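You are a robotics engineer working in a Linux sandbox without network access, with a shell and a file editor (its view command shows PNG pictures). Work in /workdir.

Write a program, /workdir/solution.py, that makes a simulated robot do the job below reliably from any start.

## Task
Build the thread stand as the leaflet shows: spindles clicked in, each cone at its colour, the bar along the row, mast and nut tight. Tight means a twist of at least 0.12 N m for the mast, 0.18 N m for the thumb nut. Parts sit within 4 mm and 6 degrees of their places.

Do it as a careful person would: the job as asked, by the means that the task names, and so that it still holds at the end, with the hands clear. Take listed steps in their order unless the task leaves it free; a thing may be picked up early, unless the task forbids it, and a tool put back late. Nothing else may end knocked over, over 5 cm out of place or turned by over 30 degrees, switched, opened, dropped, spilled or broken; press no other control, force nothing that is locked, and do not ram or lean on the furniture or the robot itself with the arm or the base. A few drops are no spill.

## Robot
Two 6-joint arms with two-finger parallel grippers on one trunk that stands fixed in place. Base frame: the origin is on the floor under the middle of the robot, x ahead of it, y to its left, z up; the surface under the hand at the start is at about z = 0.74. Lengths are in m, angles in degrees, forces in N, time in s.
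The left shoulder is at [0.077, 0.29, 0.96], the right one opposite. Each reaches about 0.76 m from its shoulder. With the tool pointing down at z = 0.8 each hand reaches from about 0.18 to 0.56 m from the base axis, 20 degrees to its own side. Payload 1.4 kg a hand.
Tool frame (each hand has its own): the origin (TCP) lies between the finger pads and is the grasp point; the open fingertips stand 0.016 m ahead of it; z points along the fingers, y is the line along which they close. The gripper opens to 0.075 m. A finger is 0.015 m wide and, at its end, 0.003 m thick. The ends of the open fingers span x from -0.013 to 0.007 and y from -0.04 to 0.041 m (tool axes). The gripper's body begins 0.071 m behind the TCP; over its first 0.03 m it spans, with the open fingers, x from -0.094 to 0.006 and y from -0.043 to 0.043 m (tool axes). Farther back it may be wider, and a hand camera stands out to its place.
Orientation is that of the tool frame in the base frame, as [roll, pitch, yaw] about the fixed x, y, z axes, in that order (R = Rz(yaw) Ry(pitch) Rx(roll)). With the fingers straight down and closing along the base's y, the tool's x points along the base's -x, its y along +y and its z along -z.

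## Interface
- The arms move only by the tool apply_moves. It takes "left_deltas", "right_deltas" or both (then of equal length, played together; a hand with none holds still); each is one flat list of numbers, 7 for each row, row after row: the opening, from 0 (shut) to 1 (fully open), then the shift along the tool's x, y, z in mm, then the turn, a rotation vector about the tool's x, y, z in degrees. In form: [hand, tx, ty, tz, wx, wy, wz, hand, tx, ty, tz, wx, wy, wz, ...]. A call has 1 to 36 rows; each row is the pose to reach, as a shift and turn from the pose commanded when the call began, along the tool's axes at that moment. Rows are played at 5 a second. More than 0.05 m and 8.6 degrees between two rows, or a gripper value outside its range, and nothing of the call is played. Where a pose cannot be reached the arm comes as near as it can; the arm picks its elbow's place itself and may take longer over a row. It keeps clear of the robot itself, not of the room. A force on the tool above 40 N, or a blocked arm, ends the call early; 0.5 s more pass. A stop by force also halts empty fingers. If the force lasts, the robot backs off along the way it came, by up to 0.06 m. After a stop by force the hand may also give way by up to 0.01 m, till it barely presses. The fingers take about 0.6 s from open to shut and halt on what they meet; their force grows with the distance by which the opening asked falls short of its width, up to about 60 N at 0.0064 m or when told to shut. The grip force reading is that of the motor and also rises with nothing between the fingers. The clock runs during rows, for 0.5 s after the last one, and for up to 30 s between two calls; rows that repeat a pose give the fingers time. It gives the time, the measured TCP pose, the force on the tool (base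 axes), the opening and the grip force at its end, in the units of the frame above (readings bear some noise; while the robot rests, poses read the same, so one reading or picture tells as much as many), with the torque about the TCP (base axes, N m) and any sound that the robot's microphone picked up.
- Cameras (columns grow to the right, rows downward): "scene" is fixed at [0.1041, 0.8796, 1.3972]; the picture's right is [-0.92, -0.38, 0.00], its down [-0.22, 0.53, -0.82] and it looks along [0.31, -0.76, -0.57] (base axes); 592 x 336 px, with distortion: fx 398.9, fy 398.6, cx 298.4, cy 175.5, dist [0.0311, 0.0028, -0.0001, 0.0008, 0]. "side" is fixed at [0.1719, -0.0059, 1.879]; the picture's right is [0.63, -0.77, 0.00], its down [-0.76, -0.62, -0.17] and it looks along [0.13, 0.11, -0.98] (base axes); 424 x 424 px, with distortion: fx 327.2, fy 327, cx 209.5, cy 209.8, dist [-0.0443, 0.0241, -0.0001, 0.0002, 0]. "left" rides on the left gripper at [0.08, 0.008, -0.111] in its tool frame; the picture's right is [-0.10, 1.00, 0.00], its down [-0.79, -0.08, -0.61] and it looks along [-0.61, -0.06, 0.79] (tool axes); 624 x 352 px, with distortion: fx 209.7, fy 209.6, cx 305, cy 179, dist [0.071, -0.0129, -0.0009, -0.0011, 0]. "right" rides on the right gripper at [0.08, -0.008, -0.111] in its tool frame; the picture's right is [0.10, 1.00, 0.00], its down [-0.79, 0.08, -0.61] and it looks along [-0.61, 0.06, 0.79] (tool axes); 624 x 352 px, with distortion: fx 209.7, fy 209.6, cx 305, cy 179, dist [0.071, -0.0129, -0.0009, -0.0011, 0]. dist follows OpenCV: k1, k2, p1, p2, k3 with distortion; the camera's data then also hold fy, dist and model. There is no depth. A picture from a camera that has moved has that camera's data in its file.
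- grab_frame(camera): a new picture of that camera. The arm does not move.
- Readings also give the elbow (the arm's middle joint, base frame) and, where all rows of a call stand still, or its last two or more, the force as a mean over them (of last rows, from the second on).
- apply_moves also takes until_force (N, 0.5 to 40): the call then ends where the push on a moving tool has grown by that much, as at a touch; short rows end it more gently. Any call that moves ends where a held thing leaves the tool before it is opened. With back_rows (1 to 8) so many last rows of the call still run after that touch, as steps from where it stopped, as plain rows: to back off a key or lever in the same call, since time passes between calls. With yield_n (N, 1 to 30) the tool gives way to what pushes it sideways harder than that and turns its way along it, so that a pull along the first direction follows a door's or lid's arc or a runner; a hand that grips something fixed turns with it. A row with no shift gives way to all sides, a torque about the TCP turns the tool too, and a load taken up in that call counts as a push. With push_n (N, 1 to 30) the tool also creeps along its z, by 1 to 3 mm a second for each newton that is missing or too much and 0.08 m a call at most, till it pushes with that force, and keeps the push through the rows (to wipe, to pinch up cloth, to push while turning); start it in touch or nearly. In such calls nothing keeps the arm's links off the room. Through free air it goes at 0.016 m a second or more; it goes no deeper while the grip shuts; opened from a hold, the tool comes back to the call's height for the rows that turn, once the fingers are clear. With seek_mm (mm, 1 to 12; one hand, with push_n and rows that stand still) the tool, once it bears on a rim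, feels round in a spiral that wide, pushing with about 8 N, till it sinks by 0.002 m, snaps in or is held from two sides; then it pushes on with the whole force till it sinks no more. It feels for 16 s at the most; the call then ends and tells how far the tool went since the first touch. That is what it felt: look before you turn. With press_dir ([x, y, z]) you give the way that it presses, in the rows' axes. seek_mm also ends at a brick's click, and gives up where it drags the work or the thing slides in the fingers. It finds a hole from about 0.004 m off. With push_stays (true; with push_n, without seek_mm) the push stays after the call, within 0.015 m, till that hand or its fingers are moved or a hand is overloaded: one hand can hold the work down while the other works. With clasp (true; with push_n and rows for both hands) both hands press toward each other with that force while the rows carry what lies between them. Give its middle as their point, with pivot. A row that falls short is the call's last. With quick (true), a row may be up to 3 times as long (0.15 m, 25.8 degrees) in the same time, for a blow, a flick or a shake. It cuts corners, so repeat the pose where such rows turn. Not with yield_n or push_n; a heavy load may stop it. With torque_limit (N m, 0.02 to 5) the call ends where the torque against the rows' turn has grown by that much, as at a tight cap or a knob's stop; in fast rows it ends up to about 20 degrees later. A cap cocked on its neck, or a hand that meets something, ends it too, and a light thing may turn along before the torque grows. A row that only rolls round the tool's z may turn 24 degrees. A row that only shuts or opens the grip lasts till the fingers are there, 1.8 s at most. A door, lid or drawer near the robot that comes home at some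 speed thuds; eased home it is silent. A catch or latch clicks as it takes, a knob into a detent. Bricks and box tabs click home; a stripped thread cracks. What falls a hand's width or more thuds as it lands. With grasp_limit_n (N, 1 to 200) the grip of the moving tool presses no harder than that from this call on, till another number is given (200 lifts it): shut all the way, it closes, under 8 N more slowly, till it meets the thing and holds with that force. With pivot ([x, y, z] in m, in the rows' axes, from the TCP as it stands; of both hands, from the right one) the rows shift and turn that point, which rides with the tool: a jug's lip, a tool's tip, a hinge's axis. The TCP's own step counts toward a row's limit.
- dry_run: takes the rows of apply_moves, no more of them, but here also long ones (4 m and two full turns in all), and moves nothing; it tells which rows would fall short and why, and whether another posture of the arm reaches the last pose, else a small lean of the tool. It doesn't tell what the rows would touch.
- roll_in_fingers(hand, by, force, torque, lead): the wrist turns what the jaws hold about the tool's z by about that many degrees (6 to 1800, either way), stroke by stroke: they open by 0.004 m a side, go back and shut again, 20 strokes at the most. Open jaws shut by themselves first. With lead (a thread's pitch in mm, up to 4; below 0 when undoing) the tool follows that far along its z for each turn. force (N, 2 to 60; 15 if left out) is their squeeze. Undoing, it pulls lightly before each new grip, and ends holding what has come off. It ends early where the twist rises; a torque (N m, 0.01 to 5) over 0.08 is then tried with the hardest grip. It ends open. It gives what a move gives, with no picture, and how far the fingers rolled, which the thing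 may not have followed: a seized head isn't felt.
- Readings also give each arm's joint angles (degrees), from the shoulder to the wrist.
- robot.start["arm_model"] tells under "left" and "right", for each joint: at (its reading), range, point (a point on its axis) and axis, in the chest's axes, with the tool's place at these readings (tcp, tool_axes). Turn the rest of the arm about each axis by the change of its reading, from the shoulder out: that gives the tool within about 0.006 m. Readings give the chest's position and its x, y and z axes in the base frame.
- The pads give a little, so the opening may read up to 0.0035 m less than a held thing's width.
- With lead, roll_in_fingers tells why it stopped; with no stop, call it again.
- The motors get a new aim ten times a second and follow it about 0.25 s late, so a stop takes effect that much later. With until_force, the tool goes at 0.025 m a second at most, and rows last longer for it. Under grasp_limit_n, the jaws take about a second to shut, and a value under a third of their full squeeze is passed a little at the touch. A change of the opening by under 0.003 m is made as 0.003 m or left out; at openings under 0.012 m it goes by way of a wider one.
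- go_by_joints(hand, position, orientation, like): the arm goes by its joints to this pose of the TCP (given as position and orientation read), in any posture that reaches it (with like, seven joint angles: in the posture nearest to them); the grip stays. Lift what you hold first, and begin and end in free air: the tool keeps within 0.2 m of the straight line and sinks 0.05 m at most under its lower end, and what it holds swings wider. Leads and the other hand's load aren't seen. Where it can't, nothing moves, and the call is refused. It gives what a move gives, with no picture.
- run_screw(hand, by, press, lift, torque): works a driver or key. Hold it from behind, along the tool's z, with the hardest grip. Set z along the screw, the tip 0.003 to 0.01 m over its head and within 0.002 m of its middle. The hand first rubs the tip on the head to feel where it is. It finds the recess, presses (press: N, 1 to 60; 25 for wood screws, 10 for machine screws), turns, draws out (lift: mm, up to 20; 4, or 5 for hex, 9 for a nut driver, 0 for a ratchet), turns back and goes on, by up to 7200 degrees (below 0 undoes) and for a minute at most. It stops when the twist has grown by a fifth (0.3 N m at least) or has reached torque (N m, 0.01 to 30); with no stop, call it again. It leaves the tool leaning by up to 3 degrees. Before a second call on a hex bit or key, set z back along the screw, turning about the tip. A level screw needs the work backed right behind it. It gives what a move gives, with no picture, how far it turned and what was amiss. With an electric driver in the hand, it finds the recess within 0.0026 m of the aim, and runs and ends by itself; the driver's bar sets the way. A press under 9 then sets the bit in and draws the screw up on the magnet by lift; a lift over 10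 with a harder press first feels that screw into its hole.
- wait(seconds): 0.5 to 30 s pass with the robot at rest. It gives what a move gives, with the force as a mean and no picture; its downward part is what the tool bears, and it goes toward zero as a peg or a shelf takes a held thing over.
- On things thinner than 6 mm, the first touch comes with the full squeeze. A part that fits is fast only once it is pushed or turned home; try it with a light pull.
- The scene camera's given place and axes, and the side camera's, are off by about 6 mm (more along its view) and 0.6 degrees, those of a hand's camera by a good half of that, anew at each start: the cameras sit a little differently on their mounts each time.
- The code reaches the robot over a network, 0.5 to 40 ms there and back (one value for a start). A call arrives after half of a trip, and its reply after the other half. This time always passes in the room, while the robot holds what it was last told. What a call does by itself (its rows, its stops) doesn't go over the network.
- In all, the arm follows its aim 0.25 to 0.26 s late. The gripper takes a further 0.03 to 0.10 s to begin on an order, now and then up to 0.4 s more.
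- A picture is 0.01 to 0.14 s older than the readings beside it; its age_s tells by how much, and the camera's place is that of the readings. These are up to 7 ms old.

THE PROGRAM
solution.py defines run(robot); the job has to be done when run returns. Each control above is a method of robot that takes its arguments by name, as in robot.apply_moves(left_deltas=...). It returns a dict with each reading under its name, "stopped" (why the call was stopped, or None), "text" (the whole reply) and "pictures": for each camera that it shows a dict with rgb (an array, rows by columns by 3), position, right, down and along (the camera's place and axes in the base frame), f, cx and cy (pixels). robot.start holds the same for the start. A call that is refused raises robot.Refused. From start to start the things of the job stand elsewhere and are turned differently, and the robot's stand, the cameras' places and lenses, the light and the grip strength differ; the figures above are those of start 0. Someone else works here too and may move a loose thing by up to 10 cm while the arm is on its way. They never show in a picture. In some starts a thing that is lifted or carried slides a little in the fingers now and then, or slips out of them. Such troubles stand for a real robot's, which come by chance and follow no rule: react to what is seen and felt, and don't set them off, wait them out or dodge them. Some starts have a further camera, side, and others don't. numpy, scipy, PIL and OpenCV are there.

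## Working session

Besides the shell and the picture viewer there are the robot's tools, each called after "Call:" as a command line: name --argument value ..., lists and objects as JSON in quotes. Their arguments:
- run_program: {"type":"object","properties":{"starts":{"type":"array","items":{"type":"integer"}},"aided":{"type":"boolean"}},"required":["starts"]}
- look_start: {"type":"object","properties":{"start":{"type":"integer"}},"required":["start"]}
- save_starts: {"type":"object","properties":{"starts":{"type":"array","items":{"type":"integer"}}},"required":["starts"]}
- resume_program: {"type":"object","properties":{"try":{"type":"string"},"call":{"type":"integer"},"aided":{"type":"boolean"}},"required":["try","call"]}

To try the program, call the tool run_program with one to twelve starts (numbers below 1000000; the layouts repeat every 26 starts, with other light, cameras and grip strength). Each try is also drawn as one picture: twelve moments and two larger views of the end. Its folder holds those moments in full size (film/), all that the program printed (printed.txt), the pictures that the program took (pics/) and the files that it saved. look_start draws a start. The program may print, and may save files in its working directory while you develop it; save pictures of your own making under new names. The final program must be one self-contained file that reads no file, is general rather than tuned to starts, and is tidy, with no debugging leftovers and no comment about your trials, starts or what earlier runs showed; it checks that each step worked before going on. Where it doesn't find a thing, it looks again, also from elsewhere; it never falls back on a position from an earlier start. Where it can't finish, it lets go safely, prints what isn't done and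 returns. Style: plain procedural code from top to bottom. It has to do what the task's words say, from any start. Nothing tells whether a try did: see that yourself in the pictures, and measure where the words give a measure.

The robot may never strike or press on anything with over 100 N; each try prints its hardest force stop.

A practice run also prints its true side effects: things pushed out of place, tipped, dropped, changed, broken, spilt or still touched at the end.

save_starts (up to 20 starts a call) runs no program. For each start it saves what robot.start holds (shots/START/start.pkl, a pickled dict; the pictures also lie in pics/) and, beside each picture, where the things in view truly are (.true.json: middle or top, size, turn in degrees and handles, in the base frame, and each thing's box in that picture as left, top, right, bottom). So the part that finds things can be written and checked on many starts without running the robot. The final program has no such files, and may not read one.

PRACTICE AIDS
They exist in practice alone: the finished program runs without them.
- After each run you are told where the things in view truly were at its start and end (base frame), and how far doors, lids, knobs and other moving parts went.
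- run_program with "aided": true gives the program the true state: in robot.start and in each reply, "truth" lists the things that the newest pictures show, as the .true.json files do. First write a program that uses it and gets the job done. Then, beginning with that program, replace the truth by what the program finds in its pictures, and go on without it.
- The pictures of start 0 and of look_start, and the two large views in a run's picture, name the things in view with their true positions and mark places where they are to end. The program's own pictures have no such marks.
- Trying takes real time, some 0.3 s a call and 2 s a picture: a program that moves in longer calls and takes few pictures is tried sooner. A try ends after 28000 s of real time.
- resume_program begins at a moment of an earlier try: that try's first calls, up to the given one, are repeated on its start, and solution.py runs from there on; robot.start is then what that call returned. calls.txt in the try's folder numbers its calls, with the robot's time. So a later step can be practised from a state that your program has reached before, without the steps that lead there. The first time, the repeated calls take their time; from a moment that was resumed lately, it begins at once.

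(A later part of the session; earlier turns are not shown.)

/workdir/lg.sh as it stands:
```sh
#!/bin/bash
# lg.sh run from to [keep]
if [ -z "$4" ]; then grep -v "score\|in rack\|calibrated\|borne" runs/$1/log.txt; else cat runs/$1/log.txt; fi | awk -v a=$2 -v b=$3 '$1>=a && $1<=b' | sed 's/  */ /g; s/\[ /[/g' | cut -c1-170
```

```bash
cd /workdir; for s in 0 3 4 5 6 7 8 9 10 11 12 13; do echo == $s; awk '/DROP/{f=1} f' runs/049_start$s/log.txt | grep "DROP\|PRINT\|TAKE\|SET DOWN\|ASSEMBLE\|DIPPED\|SEATED\|JUMPS\|held" | sed 's/  */ /g; s/\[ /[/g' | cut -c1-125; done
```

```text
== 0
 73 238.8 DROP spindle [480. -0. 840.] axis [0.01 -0. 1. ]
 76 246.3 PRINT setback: dev drop
 123 380.4 PRINT setback: no spindle can be brought to its seat
 157 486.2 PRINT setback: no spindle can be brought to its seat
 211 645.1 PRINT setback: no spindle can be brought to its seat
== 3
 86 271.2 DROP spindle [440. 250. 840.] axis [0. -0. 1.]
 89 278.6 PRINT setback: dev drop
 142 428.0 PRINT setback: no spindle can be brought to its seat
 187 559.7 PRINT setback: no spindle can be brought to its seat
 227 676.3 PRINT setback: no spindle can be brought to its seat
== 4
 81 253.9 DROP spindle [440. 350. 770.] axis [0.35 -0.69 0.63]
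 84 261.3 PRINT setback: dev drop
 125 379.8 TAKE spindle None left sense 1 at 55 pitch -20 lean 0 draw 0 yaw -63
 147 419.7 held 0.0066 [0.77 -0.02 0.39] [-0.11 0.3 -0. ]
 147 419.7 ASSEMBLE spindle -0.14 yaw -48 cost 4.4
 194 491.3 DIPPED spindle [-0.3 0. ] [-2.22 2. 9.13] [1.5 -2.5 -0.8]
 208 519.4 SEATED spindle [-0.05 0.08 0.06] [0.1 0.06 -0. ] borne 0.74 []
 211 529.6 PRINT the thread stand is built
== 5
 71 226.6 NO DROP
 82 249.1 DIPPED spindle [-0.3 0. ] [-0.7 -0.08 7.72] [0.6 0.6 -0.3]
 93 271.9 SEATED spindle [0.09 0.26 0.24] [-0.01 0.14 0.02] borne 0.76 []
 95 278.9 PRINT the thread stand is built
== 6
 171 449.9 DROP adapter [480. 300. 770.] axis [-0.13 -0.86 0.5 ]
 174 457.3 PRINT setback: dev drop
 217 585.8 TAKE adapter None left sense -1 at 19 pitch 10 lean 0 draw 0 yaw 48
 226 620.2 held 0.0327 [-0.35 0.02 -0.13] [-0.02 -0.21 -0. ]
 226 620.2 SET DOWN adapter [520. 231. 755.5] sense -1 yaw 270
 233 644.0 TAKE adapter None left sense 1 at 19 pitch -20 lean 0 draw 0 yaw 90
 248 673.8 held 0.0327 [0.15 -0.23 0.05] [0.04 0. -0. ]
 248 673.8 ASSEMBLE adapter -0.056 yaw -50 cost 1.3
 265 708.2 DIPPED adapter [-0.3 0. ] [-0.02 0.35 14.01] [-0.7 0.4 -0.9]
 272 728.3 SEATED adapter [0.17 -0.13 -0.11] [-0.04 0.25 0.1 ] borne nan []
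 281 762.3 SEATED adapter [-0.07 -0.1 -1.88] [0.16 -0.03 0.04] borne 0.81 []
 281 762.3 PRINT the thread stand is built
== 7
 200 474.5 NO DROP
 221 509.9 DIPPED adapter [-0.3 0. ] [0.02 0.19 13.94] [0. 0.1 -0.8]
 229 533.1 SEATED adapter [-0.29 0.15 -0.72] [-0.17 -0. -0.01] borne 0.77 []
 231 541.0 PRINT the thread stand is built
== 8
 180 456.9 DROP adapter [480. 150. 770.] axis [0.24 0.83 0.5 ]
 183 464.8 PRINT setback: dev drop
 225 586.7 TAKE adapter None left sense 1 at 19 pitch -20 lean 0 draw 0 yaw 81
 236 611.5 held 0.0326 [-0.48 -0.31 0.38] [0.2 0.13 0.01]
 236 611.5 ASSEMBLE adapter 0.14 yaw -59 cost 1.1
 261 650.1 DIPPED adapter [-0.3 0. ] [0.7 0.33 14.3 ] [0.2 0. -0.6]
 268 668.6 SEATED adapter [0. 0. 0.] [0. 0. 0.] borne nan []
 275 693.4 SEATED adapter [-0.14 0.09 -1.86] [0.01 0.03 0.07] borne 0.76 []
 275 693.4 PRINT the thread stand is built
== 9
 274 627.0 NO DROP
 290 658.9 DIPPED cone [-0.3 0. ] [2.21 -1.34 13.73] [-0.6 -0.1 -2.3]
 298 684.0 SEATED cone [-0.26 -0.27 -1.5 ] [0.15 -0.29 0.12] borne 0.93 []
 300 690.8 PRINT the thread stand is built
== 10
 183 479.1 DROP cone [440. 350. 770.] axis [-0.24 -0.58 0.77]
 186 486.4 PRINT setback: dev drop
 224 607.7 TAKE cone yellow left sense 1 at 62 pitch -20 lean 0 draw 0 yaw -117
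 241 643.5 held 0.0539 [0.66 0. -0.27] [0.4 -0.41 0.01]
 241 643.5 ASSEMBLE cone -0.14 yaw 12 cost 0.7
 263 689.2 DIPPED cone [-0.3 0. ] [3.25 -1.69 15.14] [0.4 0.5 -1.9]
 271 714.1 SEATED cone [-0.02 -0.01 -0.07] [-0.31 -0.2 -0. ] borne 0.66 []
 273 721.1 PRINT the thread stand is built
== 11
 75 245.6 NO DROP
 103 289.0 DIPPED mast [-0.3 0. ] [-0.24 0.93 7.28] [-1.2 -0.8 -3.2]
 192 507.9 SEATED mast [0.03 0.04 0.08] [-0.12 -0.02 -0.01] borne 0.80 []
 196 528.1 PRINT the thread stand is built
== 12
 278 708.0 DROP nut [360. -350. 770.] axis [0.29 -0.86 0.43]
 281 715.3 PRINT setback: dev drop
 315 792.8 TAKE nut None right sense 0 at 6 pitch 30 lean 0 draw 0 yaw -8
 324 819.9 held 0.0241 [0.57 -0.1 0.16] [-0.01 0.58 -0. ]
 324 819.9 ASSEMBLE nut 0.0 yaw 82 cost 1.0
 348 861.4 DIPPED nut [-0.3 0. ] [-0.15 -0.62 3.23] [1.2 0.7 2. ]
 484 1190.5 SEATED nut [0.04 -0.09 0.34] [0.18 0.15 0.17] borne 0.74 [np.float64(-0.6602247473396688)]
 486 1198.7 PRINT the thread stand is built
== 13
 204 547.2 DROP bar [480. -400. 840.] axis [0.01 -0. 1. ]
 207 554.7 PRINT setback: dev drop
 260 720.2 TAKE bar None right sense 0 at 2 pitch 30 lean 0 draw 0 yaw 8
 275 749.3 held 0.0174 [-1.32 0.03 -0.04] [-0.01 1.07 -0.05]
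 275 749.3 ASSEMBLE bar 0.0 yaw 87 cost 2.3
 316 808.5 PRINT setback: the bar cannot be lined up
 318 812.8 ASSEMBLE bar 0.0 yaw 87 cost 2.6
 338 849.1 DIPPED bar [-1.6 0. ] [-0.87 2.07 1.37] [-1. -0.8 1.9]
 376 896.3 DIPPED bar [-0.3 0. ] [0.56 -2.22 12.5 ] [1.4 0.9 -1. ]
 382 911.2 SEATED bar [0. 0.24 0.5 ] [-0.17 0.41 0.51] borne 0.61 [np.float64(0.5121944964314118)]
 384 919.7 PRINT the thread stand is built
```

```bash
cd /workdir; for s in 0 3; do grep "pose\|PRINT" runs/049_start$s/log.txt | sed 's/  */ /g; s/\[ /[/g' | cut -c1-170 | head -14; done; for s in 4 6 8 10 12 13; do grep "pose" runs/049_start$s/log.txt | sed 's/  */ /g; s/\[ /[/g' | cut -c1-170 | grep "stencil 0.00"; done; ./lg.sh 049_start13 275 380 | cut -c1-150 | grep -v steered
```

```text
 76 246.3 PRINT setback: dev drop
 112 330.6 pose spindle [639. 105. 753.] stencil 0.79 lies [642.46 169.69 759.68] [0.02 -1. -0.03] borne 0.50 9.5(L-89) 2.7(L-94) -0.2(L83) -0.4(L84)
 112 330.6 pose spindle [639. 165. 753.] stencil 0.70 lies [639.49 215.94 759.89] [0.03 -1. -0.03] borne 0.44 3.8(L-88) -1.8(L-89) -2.6(L96) -4.7(L-94)
 112 330.6 pose spindle [633. 240. 753.] stencil 0.70 lies [639.74 281.19 759.29] [-0.05 -1. -0.04] borne 0.45 7.7(L-93) 4.8(L83) 0.1(L88) -1.3(L75)
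 112 330.6 pose spindle [639. 45. 753.] stencil 0.65 lies [642.26 -5.51 759.6 ] [0.01 1. -0.03] borne 0.30 -6.2(L89) -9.9(L-88) -10.4(L87) -11.9(L86)
 112 330.6 pose spindle [375. 45. 753.] stencil 0.56 lies [371.15 85.07 759.19] [0.05 -1. -0.03] borne 0.25 -6.0(L-87) -7.3(L91) -9.1(L93) -11.3(L88)
 112 330.6 pose spindle [375. 105. 753.] stencil 0.53 lies [372.4 141.7 759.12] [0.06 -1. -0.03] borne 0.27 -4.4(L-87) -8.0(L95) -9.2(L-92) -11.6(L91)
 112 330.6 pose spindle [348. 672. 753.] stencil 0.48 lies [299.93 671.23 758.8 ] [1. 0.02 -0.03] borne 0.52 8.2(L1) 8.1(L177) 7.0(L178) 5.9(L1)
 112 330.6 pose spindle [501. 288. 753.] stencil 0.48 lies [462.79 334.55 759.75] [0.57 -0.82 -0.04] borne 0.41 2.8(L-55) 2.6(L126) 0.9(L135) 0.6(L134)
 123 380.4 pose spindle [643.64 119.73 753. ] stencil 0.00 lies [636.02 159.62 759.43] [0.06 -1. -0.03] borne 0.81 41.7(L-86) 40.9(L89) 39.8(L90) 39.1(L89)
 123 380.4 PRINT setback: no spindle can be brought to its seat
 153 452.9 pose spindle [639. 93. 753.] stencil 0.71 lies [630.53 38.73 770.63] [0.25 0.93 -0.28] borne 0.47 0.2(L74) 0.2(L-92) -0.6(L84) -0.7(L-90)
 153 452.9 pose spindle [639. 153. 753.] stencil 0.65 lies [636.91 91.98 759.51] [0.12 0.99 -0.03] borne 0.47 7.3(L83) 5.3(L91) 0.0(L-89) -1.5(L-87)
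 153 452.9 pose spindle [639. 33. 753.] stencil 0.59 lies [641.91 92.4 759.49] [0.07 -1. -0.03] borne 0.38 0.6(L-86) -2.0(L88) -5.9(L89) -6.7(L-84)
 89 278.6 PRINT setback: dev drop
 122 352.4 pose spindle [603. -57. 753.] stencil 0.73 lies [602.11 -23.26 758.73] [0.11 -0.99 -0.04] borne 0.44 4.2(L-84) 0.5(L-82) -3.7(L88) -6.0(L86)
 122 352.4 pose spindle [603. 3. 753.] stencil 0.67 lies [605.88 51.66 760. ] [0. -1. -0.04] borne 0.47 4.8(L-90) 1.1(L93) -0.7(L87) -3.5(L84)
 122 352.4 pose spindle [603. 84. 753.] stencil 0.66 lies [600.02 22.99 759.82] [0.16 0.99 -0.03] borne 0.34 -4.6(L80) -9.7(L-88) -13.4(L-91) -13.6(L87)
 122 352.4 pose spindle [603. 150. 753.] stencil 0.61 lies [608.99 112.62 758.64] [-0.01 1. -0.03] borne 0.46 6.1(L90) 6.0(L88) 0.7(L-86) -0.3(L93)
 122 352.4 pose spindle [603. 225. 753.] stencil 0.56 lies [602.14 269.92 760.2 ] [0.02 -1. -0.04] borne 0.59 12.2(L-89) 10.8(L87) 7.2(L86) 4.5(L89)
 122 352.4 pose spindle [342. 39. 753.] stencil 0.53 lies [345.82 -8.83 759.69] [-0.05 1. -0.04] borne 0.27 -4.5(L93) -4.7(L-88) -8.9(L90) -10.1(L99)
 122 352.4 pose spindle [342. -21. 753.] stencil 0.51 lies [336.94 25.29 759.53] [0.08 -1. -0.04] borne 0.21 -10.4(L-86) -10.6(L-89) -11.0(L89) -11.7(L91)
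 122 352.4 pose spindle [171. -558. 753.] stencil 0.45 lies [132.02 -556.3 759.25] [1. -0.08 -0.04] borne 0.69 17.7(L-5) 13.4(L-178) 11.1(L-177) 10.5(L-180)
 132 403.1 pose spindle [181.83 -560.19 753. ] stencil 0.00 lies [131.81 -560.7 763.26] [1. -0.07 -0.04] borne 0.27 -21.4(L-4) -21.9(L-2) -23.4(L-5) -23.4(L-5)
 142 428.0 pose spindle [603.27 219.96 753. ] stencil 0.00 lies [603.63 159.34 759.34] [0.05 1. -0.03] borne 0.79 30.2(L87) 29.4(L-88) 27.8(L-89) 27.4(L-88)
 142 428.0 PRINT setback: no spindle can be brought to its seat
 177 512.0 pose spindle [603. -66. 753.] stencil 0.67 lies [603.34 -118.99 759.25] [0.05 1. -0.03] borne 0.48 7.9(L87) 5.3(L-88) 1.7(L89) -4.6(L-88)
 177 512.0 pose spindle [603. 228. 753.] stencil 0.64 lies [598.63 262.19 760.06] [0.04 -1. -0.04] borne 0.58 9.9(L-88) 7.5(L87) 2.5(L89) 1.6(L-82)
 125 379.8 pose spindle [464.28 292.02 740. ] stencil 0.00 lies [442.06 336.97 745.2 ] [0.46 -0.89 -0.04] borne 0.73 37.7(L-63) 36.2(L-63) 33.1(L-63) 32.0(L-62)
 217 585.8 pose adapter [498.53 245.88 740. ] stencil 0.00 lies [513.52 261.45 755.26] [-0.67 -0.74 -0.07] borne 0.72 39.2(L-132) 32.1(L-132) 1.7(L39) -0.3(L40)
 225 586.7 pose adapter [501.26 179.52 740. ] stencil 0.00 lies [494.1 159.76 754.59] [0.15 0.99 -0.07] borne 0.59 22.2(L81) 14.4(L82) 3.2(L-102) 0.1(L-91)
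 224 607.7 pose cone [402.43 276.36 753. ] stencil 0.00 lies [427.98 325.44 775.56] [-0.46 -0.89 -0.05] borne 0.79 54.3(L-117) 52.2(L-117) -1.7(L67) -1.9(L69)
 249 686.6 pose adapter [667.1 103.97 762. ] stencil 0.00 lies [665.17 76.48 778.02] [-0.04 1. -0.07] borne 0.42 2.7(L93) -3.1(L-90) -4.8(L103) -7.7(L-89)
 260 720.2 pose adapter [359.17 -189.57 753. ] stencil 0.00 lies [384.88 -189.89 764.9 ] [-1. -0.01 -0.07] borne 0.35 -4.7(L-179) -6.2(L-7) -13.4(L91) -13.8(L-97)
 275 749.3 held 0.0174 [-1.32 0.03 -0.04] [-0.01 1.07 -0.05]
 275 749.3 ASSEMBLE bar 0.0 yaw 87 cost 2.3
 278 767.0 watcher [-218.56 218.56 82.82] merit 3.1 77
 280 767.0 way [2.19 7.72 -21.26] miss 6.46 askew [0.68 0.19 0.22] hold [-2.36 0.12 0.48] [-0.07 1.35 0.22]
 283 770.8 way [3.45 -0.89 -6.58] miss 3.25 askew [0.56 -0.69 0.1 ] hold [-2.18 0.08 0.43] [-0.04 1.24 0.17]
 286 772.7 way [-0.68 2.4 -6.21] miss 2.41 askew [0.84 0.04 0.08] hold [-2. 0.09 0.39] [-0.04 1.13 0.16]
 290 776.2 way [-0.53 -3.43 -5.52] miss 3.76 askew [0.28 -0.29 -0.27] hold [-1.76 0.14 0.17] [-0.05 1.2 0.16]
 298 785.8 way [1. 1.33 -4.13] miss 1.40 askew [1.36 -0.37 0.16] hold [-1.77 0.14 0.2 ] [-0.03 1.15 0.16]
 302 789.2 way [0.59 2.54 -5.79] miss 2.32 askew [1. -0.23 0.15] hold [-1.79 0.12 0.26] [-0.02 1.11 0.14]
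 310 798.9 way [-1.87 -3. -3.59] miss 3.77 askew [0.59 -0. -0.11] hold [-1.68 0.11 0.2 ] [-0.04 1.08 0.12]
 316 808.5 PRINT setback: the bar cannot be lined up
 318 812.8 ASSEMBLE bar 0.0 yaw 87 cost 2.6
 322 829.6 watcher [-141.27 244.69 150.23] merit 2.6 76
 324 829.6 way [5.26 -4.81 -19.24] miss 6.89 askew [0.35 -0.33 0.2 ] hold [-1.33 0.12 -0.04] [-0.03 1.03 0.06]
 327 833.4 way [1.77 1.46 -7.38] miss 1.72 askew [0.22 -0.49 -0.18] hold [-1.28 0.18 -0.02] [-0.05 0.95 0.09]
 330 835.3 way [0.39 0.75 -7.69] miss 0.45 askew [0.02 -0.22 -0.15] hold [-1.33 0.16 0.02] [-0.05 0.95 0.08]
 331 837.9 dip [-0.08 -0.07 -0.6 ] [-0.1 -1. -0.1]
 332 840.9 stuck [0.18 0.16 -1.14] [0.2 0.2 3.6]
 333 842.2 dip [0.47 -1.2 -1.82] [0. -0.1 5.4]
 334 845.0 stuck [0.41 0.06 -1.36] [-0.2 -0.3 2.6]
 335 846.3 dip [0.47 -1.33 -2.02] [-0.4 0.7 5.7]
 338 849.1 DIPPED bar [-1.6 0. ] [-0.87 2.07 1.37] [-1. -0.8 1.9]
 341 851.1 way [0.84 2.22 -4.02] miss 2.16 askew [-1.02 1.42 0.02] hold [-1.26 0.19 -0. ] [-0.01 0.95 0.09]
 344 853.2 way [1.05 3.19 -8.36] miss 2.88 askew [0.54 0.19 -0.02] hold [-1.49 0.15 0.08] [-0.05 1.06 0.08]
 358 872.2 way [-0.7 -1.01 -6.59] miss 1.70 askew [-0.5 -0.03 -0.33] hold [-1.37 0.19 0.03] [-0.04 1. 0.08]
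 372 891.3 way [0.55 -0.46 -5.81] miss 0.71 askew [-0.31 -0.19 -0.34] hold [-1.23 0.19 -0.01] [-0.03 0.94 0.04]
 373 894.0 dip [-0.53 1.38 -4.49] [0.2 0.4 -1.3]
 376 896.3 DIPPED bar [-0.3 0. ] [0.56 -2.22 12.5 ] [1.4 0.9 -1. ]
 379 907.1 lowered to 227.0 [-0.16 1.29 2.46] [0.4 0.8 0.1]
```

```bash
cd /workdir; ls; wc -l src/*.py; cat build.py; ls runs | tail -30
```

```text
an1.py
an2.py
an3.py
basefit.py
brief.sh
build.py
cal2.py
calfit.py
cam.py
carve.py
col1.py
crop.py
e1.py
e10.py
e11.py
e12.py
e13.py
e14.py
e15.py
e2.py
e3.py
e4.py
e5.py
e6.py
e7.py
e8.py
e9.py
e_1.py
e_2.py
e_3.py
e_4.py
e_5.py
e_tmp.py
fake.py
fing.pkl
fing.py
hull0.npy
hull1.npy
kin.py
lay.py
lg.sh
lib0.py
lib1.py
lint.py
m_drop.py
m_tmp.py
meas.py
mk.py
models.pkl
mon.sh
mont.py
off.py
old
p1.py
p2.py
p3.py
p4.py
pics
plan.py
play.py
plot.py
rp.py
runs
shots
show.py
solution.py
src
start0
stiff.py
t1.py
t10.py
t11.py
t2.py
t3.py
t4.py
t5.py
t5a.txt
t6.py
t7.py
t8.py
t9.py
t_s.py
t_survey.py
u1.py
u10.py
u11.py
u12.py
u13.py
u14.py
u15.py
u16.py
u17.py
u18.py
u19.py
u2.py
u20.py
u21.py
u22.py
u23.py
u3.py
u4.py
u5.py
u6.py
u7.py
u8.py
u9.py
v
w1.py
w10.py
w2.py
w2_043_start16.pkl
w2_043_start19.pkl
w2a.txt
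w2b.txt
w3.py
w4.py
w5.py
w6.py
w7.py
w8.py
w9.py
    31 src/a_head.py
   142 src/b_kin.py
   138 src/c_motion.py
   262 src/d_room.py
   263 src/e_sight.py
   168 src/f_find.py
   263 src/g_survey.py
   258 src/h_plan.py
   556 src/i_steps.py
   129 src/j_run.py
    55 src/x_dev.py
  2265 total
import sys,glob,os,re
mode=sys.argv[1]
files=sorted(glob.glob('/workdir/src/*.py'))
if mode=='final':
    src=''.join(open(f).read() for f in files if 'x_dev' not in f)
    src=''.join(l for l in src.splitlines(True) if not l.rstrip().endswith('# DEV'))
else:
    src=''.join(open(f).read() for f in files)
    if len(sys.argv)>2: src+=open(sys.argv[2]).read()
    else: src+='\nmain = run\n'
    src+='''

def run(robot):
    try: main(robot)
    except BaseException: say(traceback.format_exc()); raise
    finally: flush()
'''
compile(src,'solution.py','exec')
open('/workdir/solution.py','w').write(src);print(len(src.splitlines()),'lines')
046_start23
046_start3
046_start8
047_start11
047_start13
047_start23
048_start29
048_start34
048_start38
048_start41
048_start42
048_start44
048_start45
048_start46
048_start47
048_start48
048_start50
048_start51
049_start0
049_start10
049_start11
049_start12
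049_start13
049_start3
049_start4
049_start5
049_start6
049_start7
049_start8
049_start9
```

```bash
cd /workdir; cat src/a_head.py src/g_survey.py
```

```text
"""Builds the thread stand: mast, spindles, dishes, adapters, cones, guide bar and thumb nut.

The hand cameras survey the table and calibrate both arms on the base plate. Each part is then
found by its outline, gripped, measured in the fingers, steered to its seat by sight and checked.
Lengths are in m and angles in rad, except in the tables of shapes, which are in mm.
"""
from functools import lru_cache, reduce
from types import SimpleNamespace

import cv2
import numpy as np
from scipy.optimize import linear_sum_assignment
from scipy.sparse.csgraph import dijkstra
from scipy.spatial import ConvexHull, cKDTree
from scipy.spatial.transform import Rotation

MM = 0.001
DEG = np.pi / 180
TABLE = 0.74
WIDEST = 0.075
UP = np.array([0.0, 0.0, 1.0])

world = SimpleNamespace()


class Setback(Exception):
    """A step did not go as planned, and things may not be where they were."""


class Miss(Setback):
    """A part did not go onto its seat; it is still in the fingers."""


# ---------------------------------------------------------------- survey and calibration

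FIXED = 1e-6
ON_TABLE = np.array([8 * MM, 8 * MM, FIXED, FIXED, FIXED, 2 * DEG])
FALLEN = np.array([3 * MM, 8 * MM, 8 * MM, 4 * DEG, 3 * DEG, 0.4 * DEG])
TUMBLED = np.array([6 * MM, 6 * MM, 6 * MM, 8 * DEG, 8 * DEG, 3 * DEG])
# Tool x, y, z, yaw and pitch (degrees) from which the left hand surveys its side; the right one mirrors them.
OUTLOOKS = np.array([(0.24, 0.47, 1.0, 0, 3), (0.32, 0.50, 0.99, -55, 22), (0.36, 0.30, 1.0, -10, 8),
                     (0.26, 0.24, 1.0, -5, 3), (0.26, 0.08, 1.02, -12, 12), (0.38, 0.10, 1.06, -25, 25),
                     (0.30, 0.0, 1.06, -75, 27), (0.30, 0.20, 0.98, 70, 14)])
WANTED = [('rack', None, 1), ('bar', None, 1), *(('cone', colour, 1) for colour in COLOURS), ('dish', None, 4),
          ('adapter', None, 4), ('nut', None, 1)]


def calibrate(views, reaches):
    """Fits joint offsets, camera mounts and the base's pose to these pictures; returns those that show the base."""
    base = world.base
    free = [(base.slack, [0.05, 0.05, FIXED, FIXED, FIXED, 6 * DEG]), (base.bias, 0.3)]
    sightings = [(view, [base]) for view in views]
    for arm in world.arms:
        free += [(arm.zero, 2.2 * DEG), (arm.shift, 10 * MM), (arm.camera.slack, [3.5 * MM] * 3 + [0.35 * DEG] * 3)]
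        sightings += [(view, fingers_of(arm, view.stances[arm.name].width)) for view in views if view.arm is arm][:2]
    free += [(view.stances[view.arm.name].play, PLAY) for view in views]
    found = fit(sightings, free, reaches)
    return [view for view in views if support(found, base, view) > 0.4]


def shows_base(view):
    return len(visible_edges(view, world.base, screens(view.arm, view.stances)).pixels) > 70


def find_base(views):
    """Finds the base plate in each arm's pictures and makes both arms agree on where it is."""
    world.base, anchors = None, []
    for arm in world.arms:
        own = [view for view in views if view.arm is arm]
        balance(arm, own)
        own.sort(key=lambda view: -table_pixels(view, 0)[1][(np.abs(GRID - [0.4, 0.04]) < [0.1, 0.25]).all(2)].clip(0, 1).sum())
        seen, view = max(((spot(chart([view]), 'base')[0], view) for view in own[:4]), key=lambda pair: pair[0].score)
        if seen.score < 0.15:
            raise Setback(f'the {arm.name} camera does not find the base')
        world.base = world.base or seen
        p, R, _ = frame(world.base)
        swing = yaw_of(R) - yaw_of(seen.R)
        foot = arm.point[0] + arm.shift
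        arm.zero[0] += swing * arm.axis[0, 2]
        arm.shift += p - foot - posed(swing, 0) @ (seen.place - foot)
        anchors.append(view)
        calibrate(anchors, (12, 6, 5, 4, 3, 2))
    return calibrate([view for view in views if shows_base(view)], (26, 6, 4, 3, 2))


def level(thing):
    """Takes over a thing's fitted place and heading, with the thing standing upright at its old height."""
    p, R, _ = frame(thing)
    put(thing, [p[0], p[1], thing.place[2]], posed(yaw_of(R), 0))


def viewpoints(arm, target, distances, elevations, skews, margin):
    """The free postures with the target in the clear part of the picture, and the camera's place in each."""
    around, distance, elevation, skew, below = (values.ravel() for values in np.meshgrid(
        np.arange(0, 360, 15) * DEG, distances, np.array(elevations) * DEG, np.array(skews) * DEG, [14 * DEG, 25 * DEG]))
    eyes = target + distance[:, None] * np.c_[np.cos(elevation) * np.cos(around), np.cos(elevation) * np.sin(around),
                                              np.sin(elevation)]
    R = facing(around + np.pi + skew, 52.4 * DEG - elevation + below)
    q, ok = solve(arm, eyes - R @ arm.camera.place, R)
    ok &= wrist_is_safe(q) & (q > arm.low + 3 * DEG).all(1) & (q < arm.high - 3 * DEG).all(1)
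    ok[ok] = clearance(arm, q[ok], WIDEST, arm.load) > margin
    return q[ok], eyes[ok]


def look_from(arm, postures):
    """Takes a picture from each of these postures that can be reached, and parks the arm."""
    views = []
    for q in postures:
        try:
            travel(arm, q)
        except Setback as setback:
            print(f'a view is left out: {setback}')
            continue
        views.append(look(arm))
    park(arm)
    return views


def look_round(scatter):
    """Pictures of the whole table from above all that may stand on it."""
    for arm in sorted(world.arms, key=lambda arm: -abs(tool_pose(arm)[0][1])):
        park(arm)
    zone = make_thing('zone', [0.4, 0, TABLE])
    world.things.append(zone)
    views = []
    try:
        for arm in world.arms:
            side = np.sign(arm.point[0, 1])
            poses = OUTLOOKS + scatter * world.random.uniform(-1, 1, OUTLOOKS.shape) * [0.03, 0.06, 0, 15, 0]
            q, ok = solve(arm, poses[:, :3] * [1, side, 1], facing(poses[:, 3] * side * DEG, poses[:, 4] * DEG))
            views += look_from(arm, q[ok & (clearance(arm, q, WIDEST, arm.load) > 0.02)])
    finally:
        forget(zone)
    return views


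def look_closely(arm, target, count, distances=(0.24, 0.3)):
    """Pictures of a place from postures that differ as much as they can."""
    q, _ = viewpoints(arm, target, distances, [35, 50, 65], [0], 0.035)
    chosen = [arm.q]
    for _ in range(min(count, len(q))):
        chosen.append(q[np.linalg.norm(q[:, None] - chosen, axis=2).min(1).argmax()])
    return look_from(arm, sorted(chosen[1:], key=lambda posture: posture[5]))


def refine(views, things):
    """Sharpens the places of things that stand on the table; returns how well the pictures bear each out."""
    sightings = [(view, things) for view in views]
    free = [(thing.slack, ON_TABLE) for thing in things] + [(view.stances[view.arm.name].play, PLAY) for view in views]
    found = fit(sightings, free, (5, 3, 2))
    for thing in things:
        level(thing)
    return [support(found, thing) for thing in things]


def fill_rack(views, rack, counts):
    """Finds out in which of the rack's holes the mast and the spindles stand."""
    holes = list(np.arange(-2, 3) * 45 * MM)
    for kind in ('mast', 'spindle'):
        rods = [make_thing(kind, [x, 0, 10 * MM], parent=rack) for x in holes] if counts[kind] else []
        for rod in rods:
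            found = fit([(view, [rod]) for view in views], [(rod.slack, [1.5 * MM] * 3 + [0.5 * DEG] * 3)], (3, 2))
            rod.score = support(found, rod)
            rod.slack[:] = 0
        say(kind, 'in rack', np.array([rod.score for rod in rods]))  # DEV
        for rod in sorted(rods, key=lambda rod: -rod.score)[:counts[kind]]:
            if rod.score > 0.4:
                world.things.append(rod)
                holes.remove(rod.place[0])


def is_placed(thing):
    return thing is not world.base and root_of(thing) is world.base


def take_stock(views):
    """Replaces what is known of the loose things by what these pictures show."""
    dev_snapshot('stock', views)  # DEV
    kept = [thing for thing in world.things if is_placed(thing) or any(thing is arm.load for arm in world.arms)]
    rests, maps = things_of('rest'), chart(views)
    world.things, world.table = [world.base] + kept, table_edges(maps('free', 0))
    if refine(views, [world.base])[0] < 0.5:
        seen = spot(maps, 'base')[0]
        put(world.base, seen.place, seen.R)
        refine(views, [world.base])
    world.things += [leaflet for leaflet in spot(maps, 'leaflet') if leaflet.score > 0.6]
    loose = []
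    for kind, colour, count in WANTED:
        count -= sum(thing.kind == kind and thing.colour == colour for thing in kept)
        known, lifts = (world.things + loose, (0, 14)) if kind == 'bar' else (world.things + loose + rests, (0,))
        loose += [thing for thing in spot(maps, kind, colour, count, known, lifts) if thing.score > (0.4 if kind == 'nut' else 0.55)]
    world.things += loose
    for thing, borne in zip(loose, refine(views, loose)):
        thing.borne = borne
        say('  ', thing.kind, thing.colour, place_of(thing) * 1000, 'score %.2f borne %.2f' % (thing.score, borne))  # DEV
        if borne < (0.28 if thing.kind == 'cone' else 0.42):
            forget(thing)
        elif thing.kind == 'bar' and thing.place[2] > TABLE:
            rests = [make_thing('rest', [*thing.place[:2], TABLE], thing.R)]
    world.things += rests
    for rack in things_of('rack'):
        fill_rack(views, rack, {'mast': 1 - len(things_of('mast')), 'spindle': 4 - len(things_of('spindle'))})


def first_survey(scatter):
    """Finds the base, calibrates both arms on it from afar and from close by, and finds all the parts."""
    world.things = [make_thing('zone', [0.4, 0, TABLE])]
    for arm in world.arms:
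        arm.zero[:], arm.shift[:], arm.camera.slack[:] = 0, 0, 0
    views = look_round(scatter)
    world.things = []
    showing = calibrate(find_base(views), (3, 2, 1.5))
    take_stock(views)
    close = [view for arm in world.arms for view in look_closely(arm, place_of(world.base), 4)]
    showing = calibrate(showing + [view for view in close if shows_base(view)], (10, 4, 2.5, 1.5, 1.5))
    if min(sum(view.arm is arm for view in showing) for arm in world.arms) < 3:
        raise Setback('the base is not seen well enough to calibrate the arms')
    say('calibrated', len(showing), [(a.zero / DEG, a.shift * 1000, a.camera.slack[:3] * 1000) for a in world.arms])  # DEV
    level(world.base)
    take_stock(views + close)
    world.calibrated = True


def poses_near(guess):
    """The ways in which a part may stand or lie with its middle over a guessed place."""
    kind = guess.kind
    poses = [] if kind in RODS else [make_thing(kind, guess.place, guess.R, colour=guess.colour)]
    if kind in LYING:
        data = LYING[kind]
        turns, shifts = ([0, 180], [-0.012, 0, 0.012]) if kind in RODS else (np.arange(0, 360, 30), [0])
        for R in posed(yaw_of(guess.R) + np.array(turns) * DEG, data.tilt):
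            for shift in shifts:
                poses.append(make_thing(kind, guess.place + data.height * UP - (data.middle + shift) * R[:, 2], R, colour=guess.colour))
                poses[-1].pivot = data.middle * UP
    return poses


def weigh(part, views, doubt, reach):
    """Fits a part to pictures from the pose that it has, and notes how well they bear it out."""
    plays = [view.stances[view.arm.name].play for view in views]
    before = np.array(plays)
    found = fit([(view, [part]) for view in views], [(part.slack, doubt)] + [(play, 3 * PLAY + 0.2 * DEG) for play in plays], (reach, 5, 3, 2))
    part.borne, part.score = support(found, part), merit(found)
    for play, old in zip(plays, before):
        play[:] = old


def likeliest_pose(views, guess, reach):
    """The part as it best fits the nearest pictures round a guessed place: flat on its ground or, less likely, leaning."""
    poses = poses_near(guess)
    views = [view for view in views if len(visible_edges(view, poses[0], screens(view.arm, view.stances)).pixels) > 8]
    views = sorted(views, key=lambda view: np.linalg.norm(frame(view.arm.camera, view.stances)[0] - guess.place))[:5]
    for part in poses:
        weigh(part, views, FALLEN * [0.7, 1, 1, 3, 0.2, 1] if lies(part) else ON_TABLE, reach)
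    for part in sorted(poses, key=lambda part: -part.score)[:3]:
        poses.append(make_thing(part.kind, *frame(part)[:2], colour=part.colour))
        poses[-1].pivot = part.pivot
        weigh(poses[-1], views, TUMBLED, 5)
        poses[-1].score -= 1.5 * len(views)
    part = max(poses, key=lambda part: part.score)
    say('   pose', part.kind, guess.place * 1000, 'stencil %.2f' % getattr(guess, 'score', 0), 'lies' if lies(part) else 'stands', place_of(part) * 1000, frame(part)[1][:, 2], 'borne %.2f' % part.borne, ' '.join('%.1f(%s%.0f)' % (p.score, 'LS'[not lies(p)], yaw_of(frame(p)[1]) / DEG) for p in sorted(poses, key=lambda p: -p.score)[:4]))  # DEV
    put(part, *frame(part)[:2])
    part.guess = make_thing(part.kind, [*(part.place + part.R @ part.pivot)[:2], guess.place[2]], posed(yaw_of(part.R), 0), colour=part.colour)
    return part


def examine(views, part):
    """Looks closely at a part that is not made out for sure, and keeps it as it then seems, if it is there at all."""
    arm = min(world.arms, key=lambda arm: np.linalg.norm(part.guess.place - arm.point[0]))
    views += look_closely(arm, part.guess.place, 4, (0.17, 0.2)) or look_closely(arm, part.guess.place, 3)
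    forget(part)
    part = likeliest_pose(views, part.guess, 14)
    world.things += [part] * int(part.borne > 0.45)


def seek_fallen(views):
    """Finds the parts that are missing or fit badly; they may lie on their sides, or on top of other things."""
    dev_snapshot('seek', views)  # DEV
    maps = chart(views)
    for part in [thing for thing in world.things if thing.kind in ('adapter', 'nut') and thing.parent is None and thing.borne < 0.6]:
        part.guess = part
        examine(views, part)
    for kind, colour, count in [('mast', None, 1), ('spindle', None, 4)] + WANTED[1:]:
        def missing():
            return count - sum(thing.kind == kind and thing.colour == colour for thing in world.things)

        if missing():
            guesses = spot(maps, kind, colour, 3, world.things, (0, 13, 22)) if kind not in RODS else []
            if kind in LYING:
                guesses += spot(maps, kind, colour, 8 if kind in RODS else 3, world.things, (0, 13), lying=True)
            for part in sorted((likeliest_pose(views, guess, 6) for guess in guesses), key=lambda part: -part.score)[:missing() + 2]:
                if missing() and part.borne > 0.25 and room_for(part, part.place[None], part.R)[0] > -0.015:
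                    world.things.append(part)
                    examine(views, part)
```

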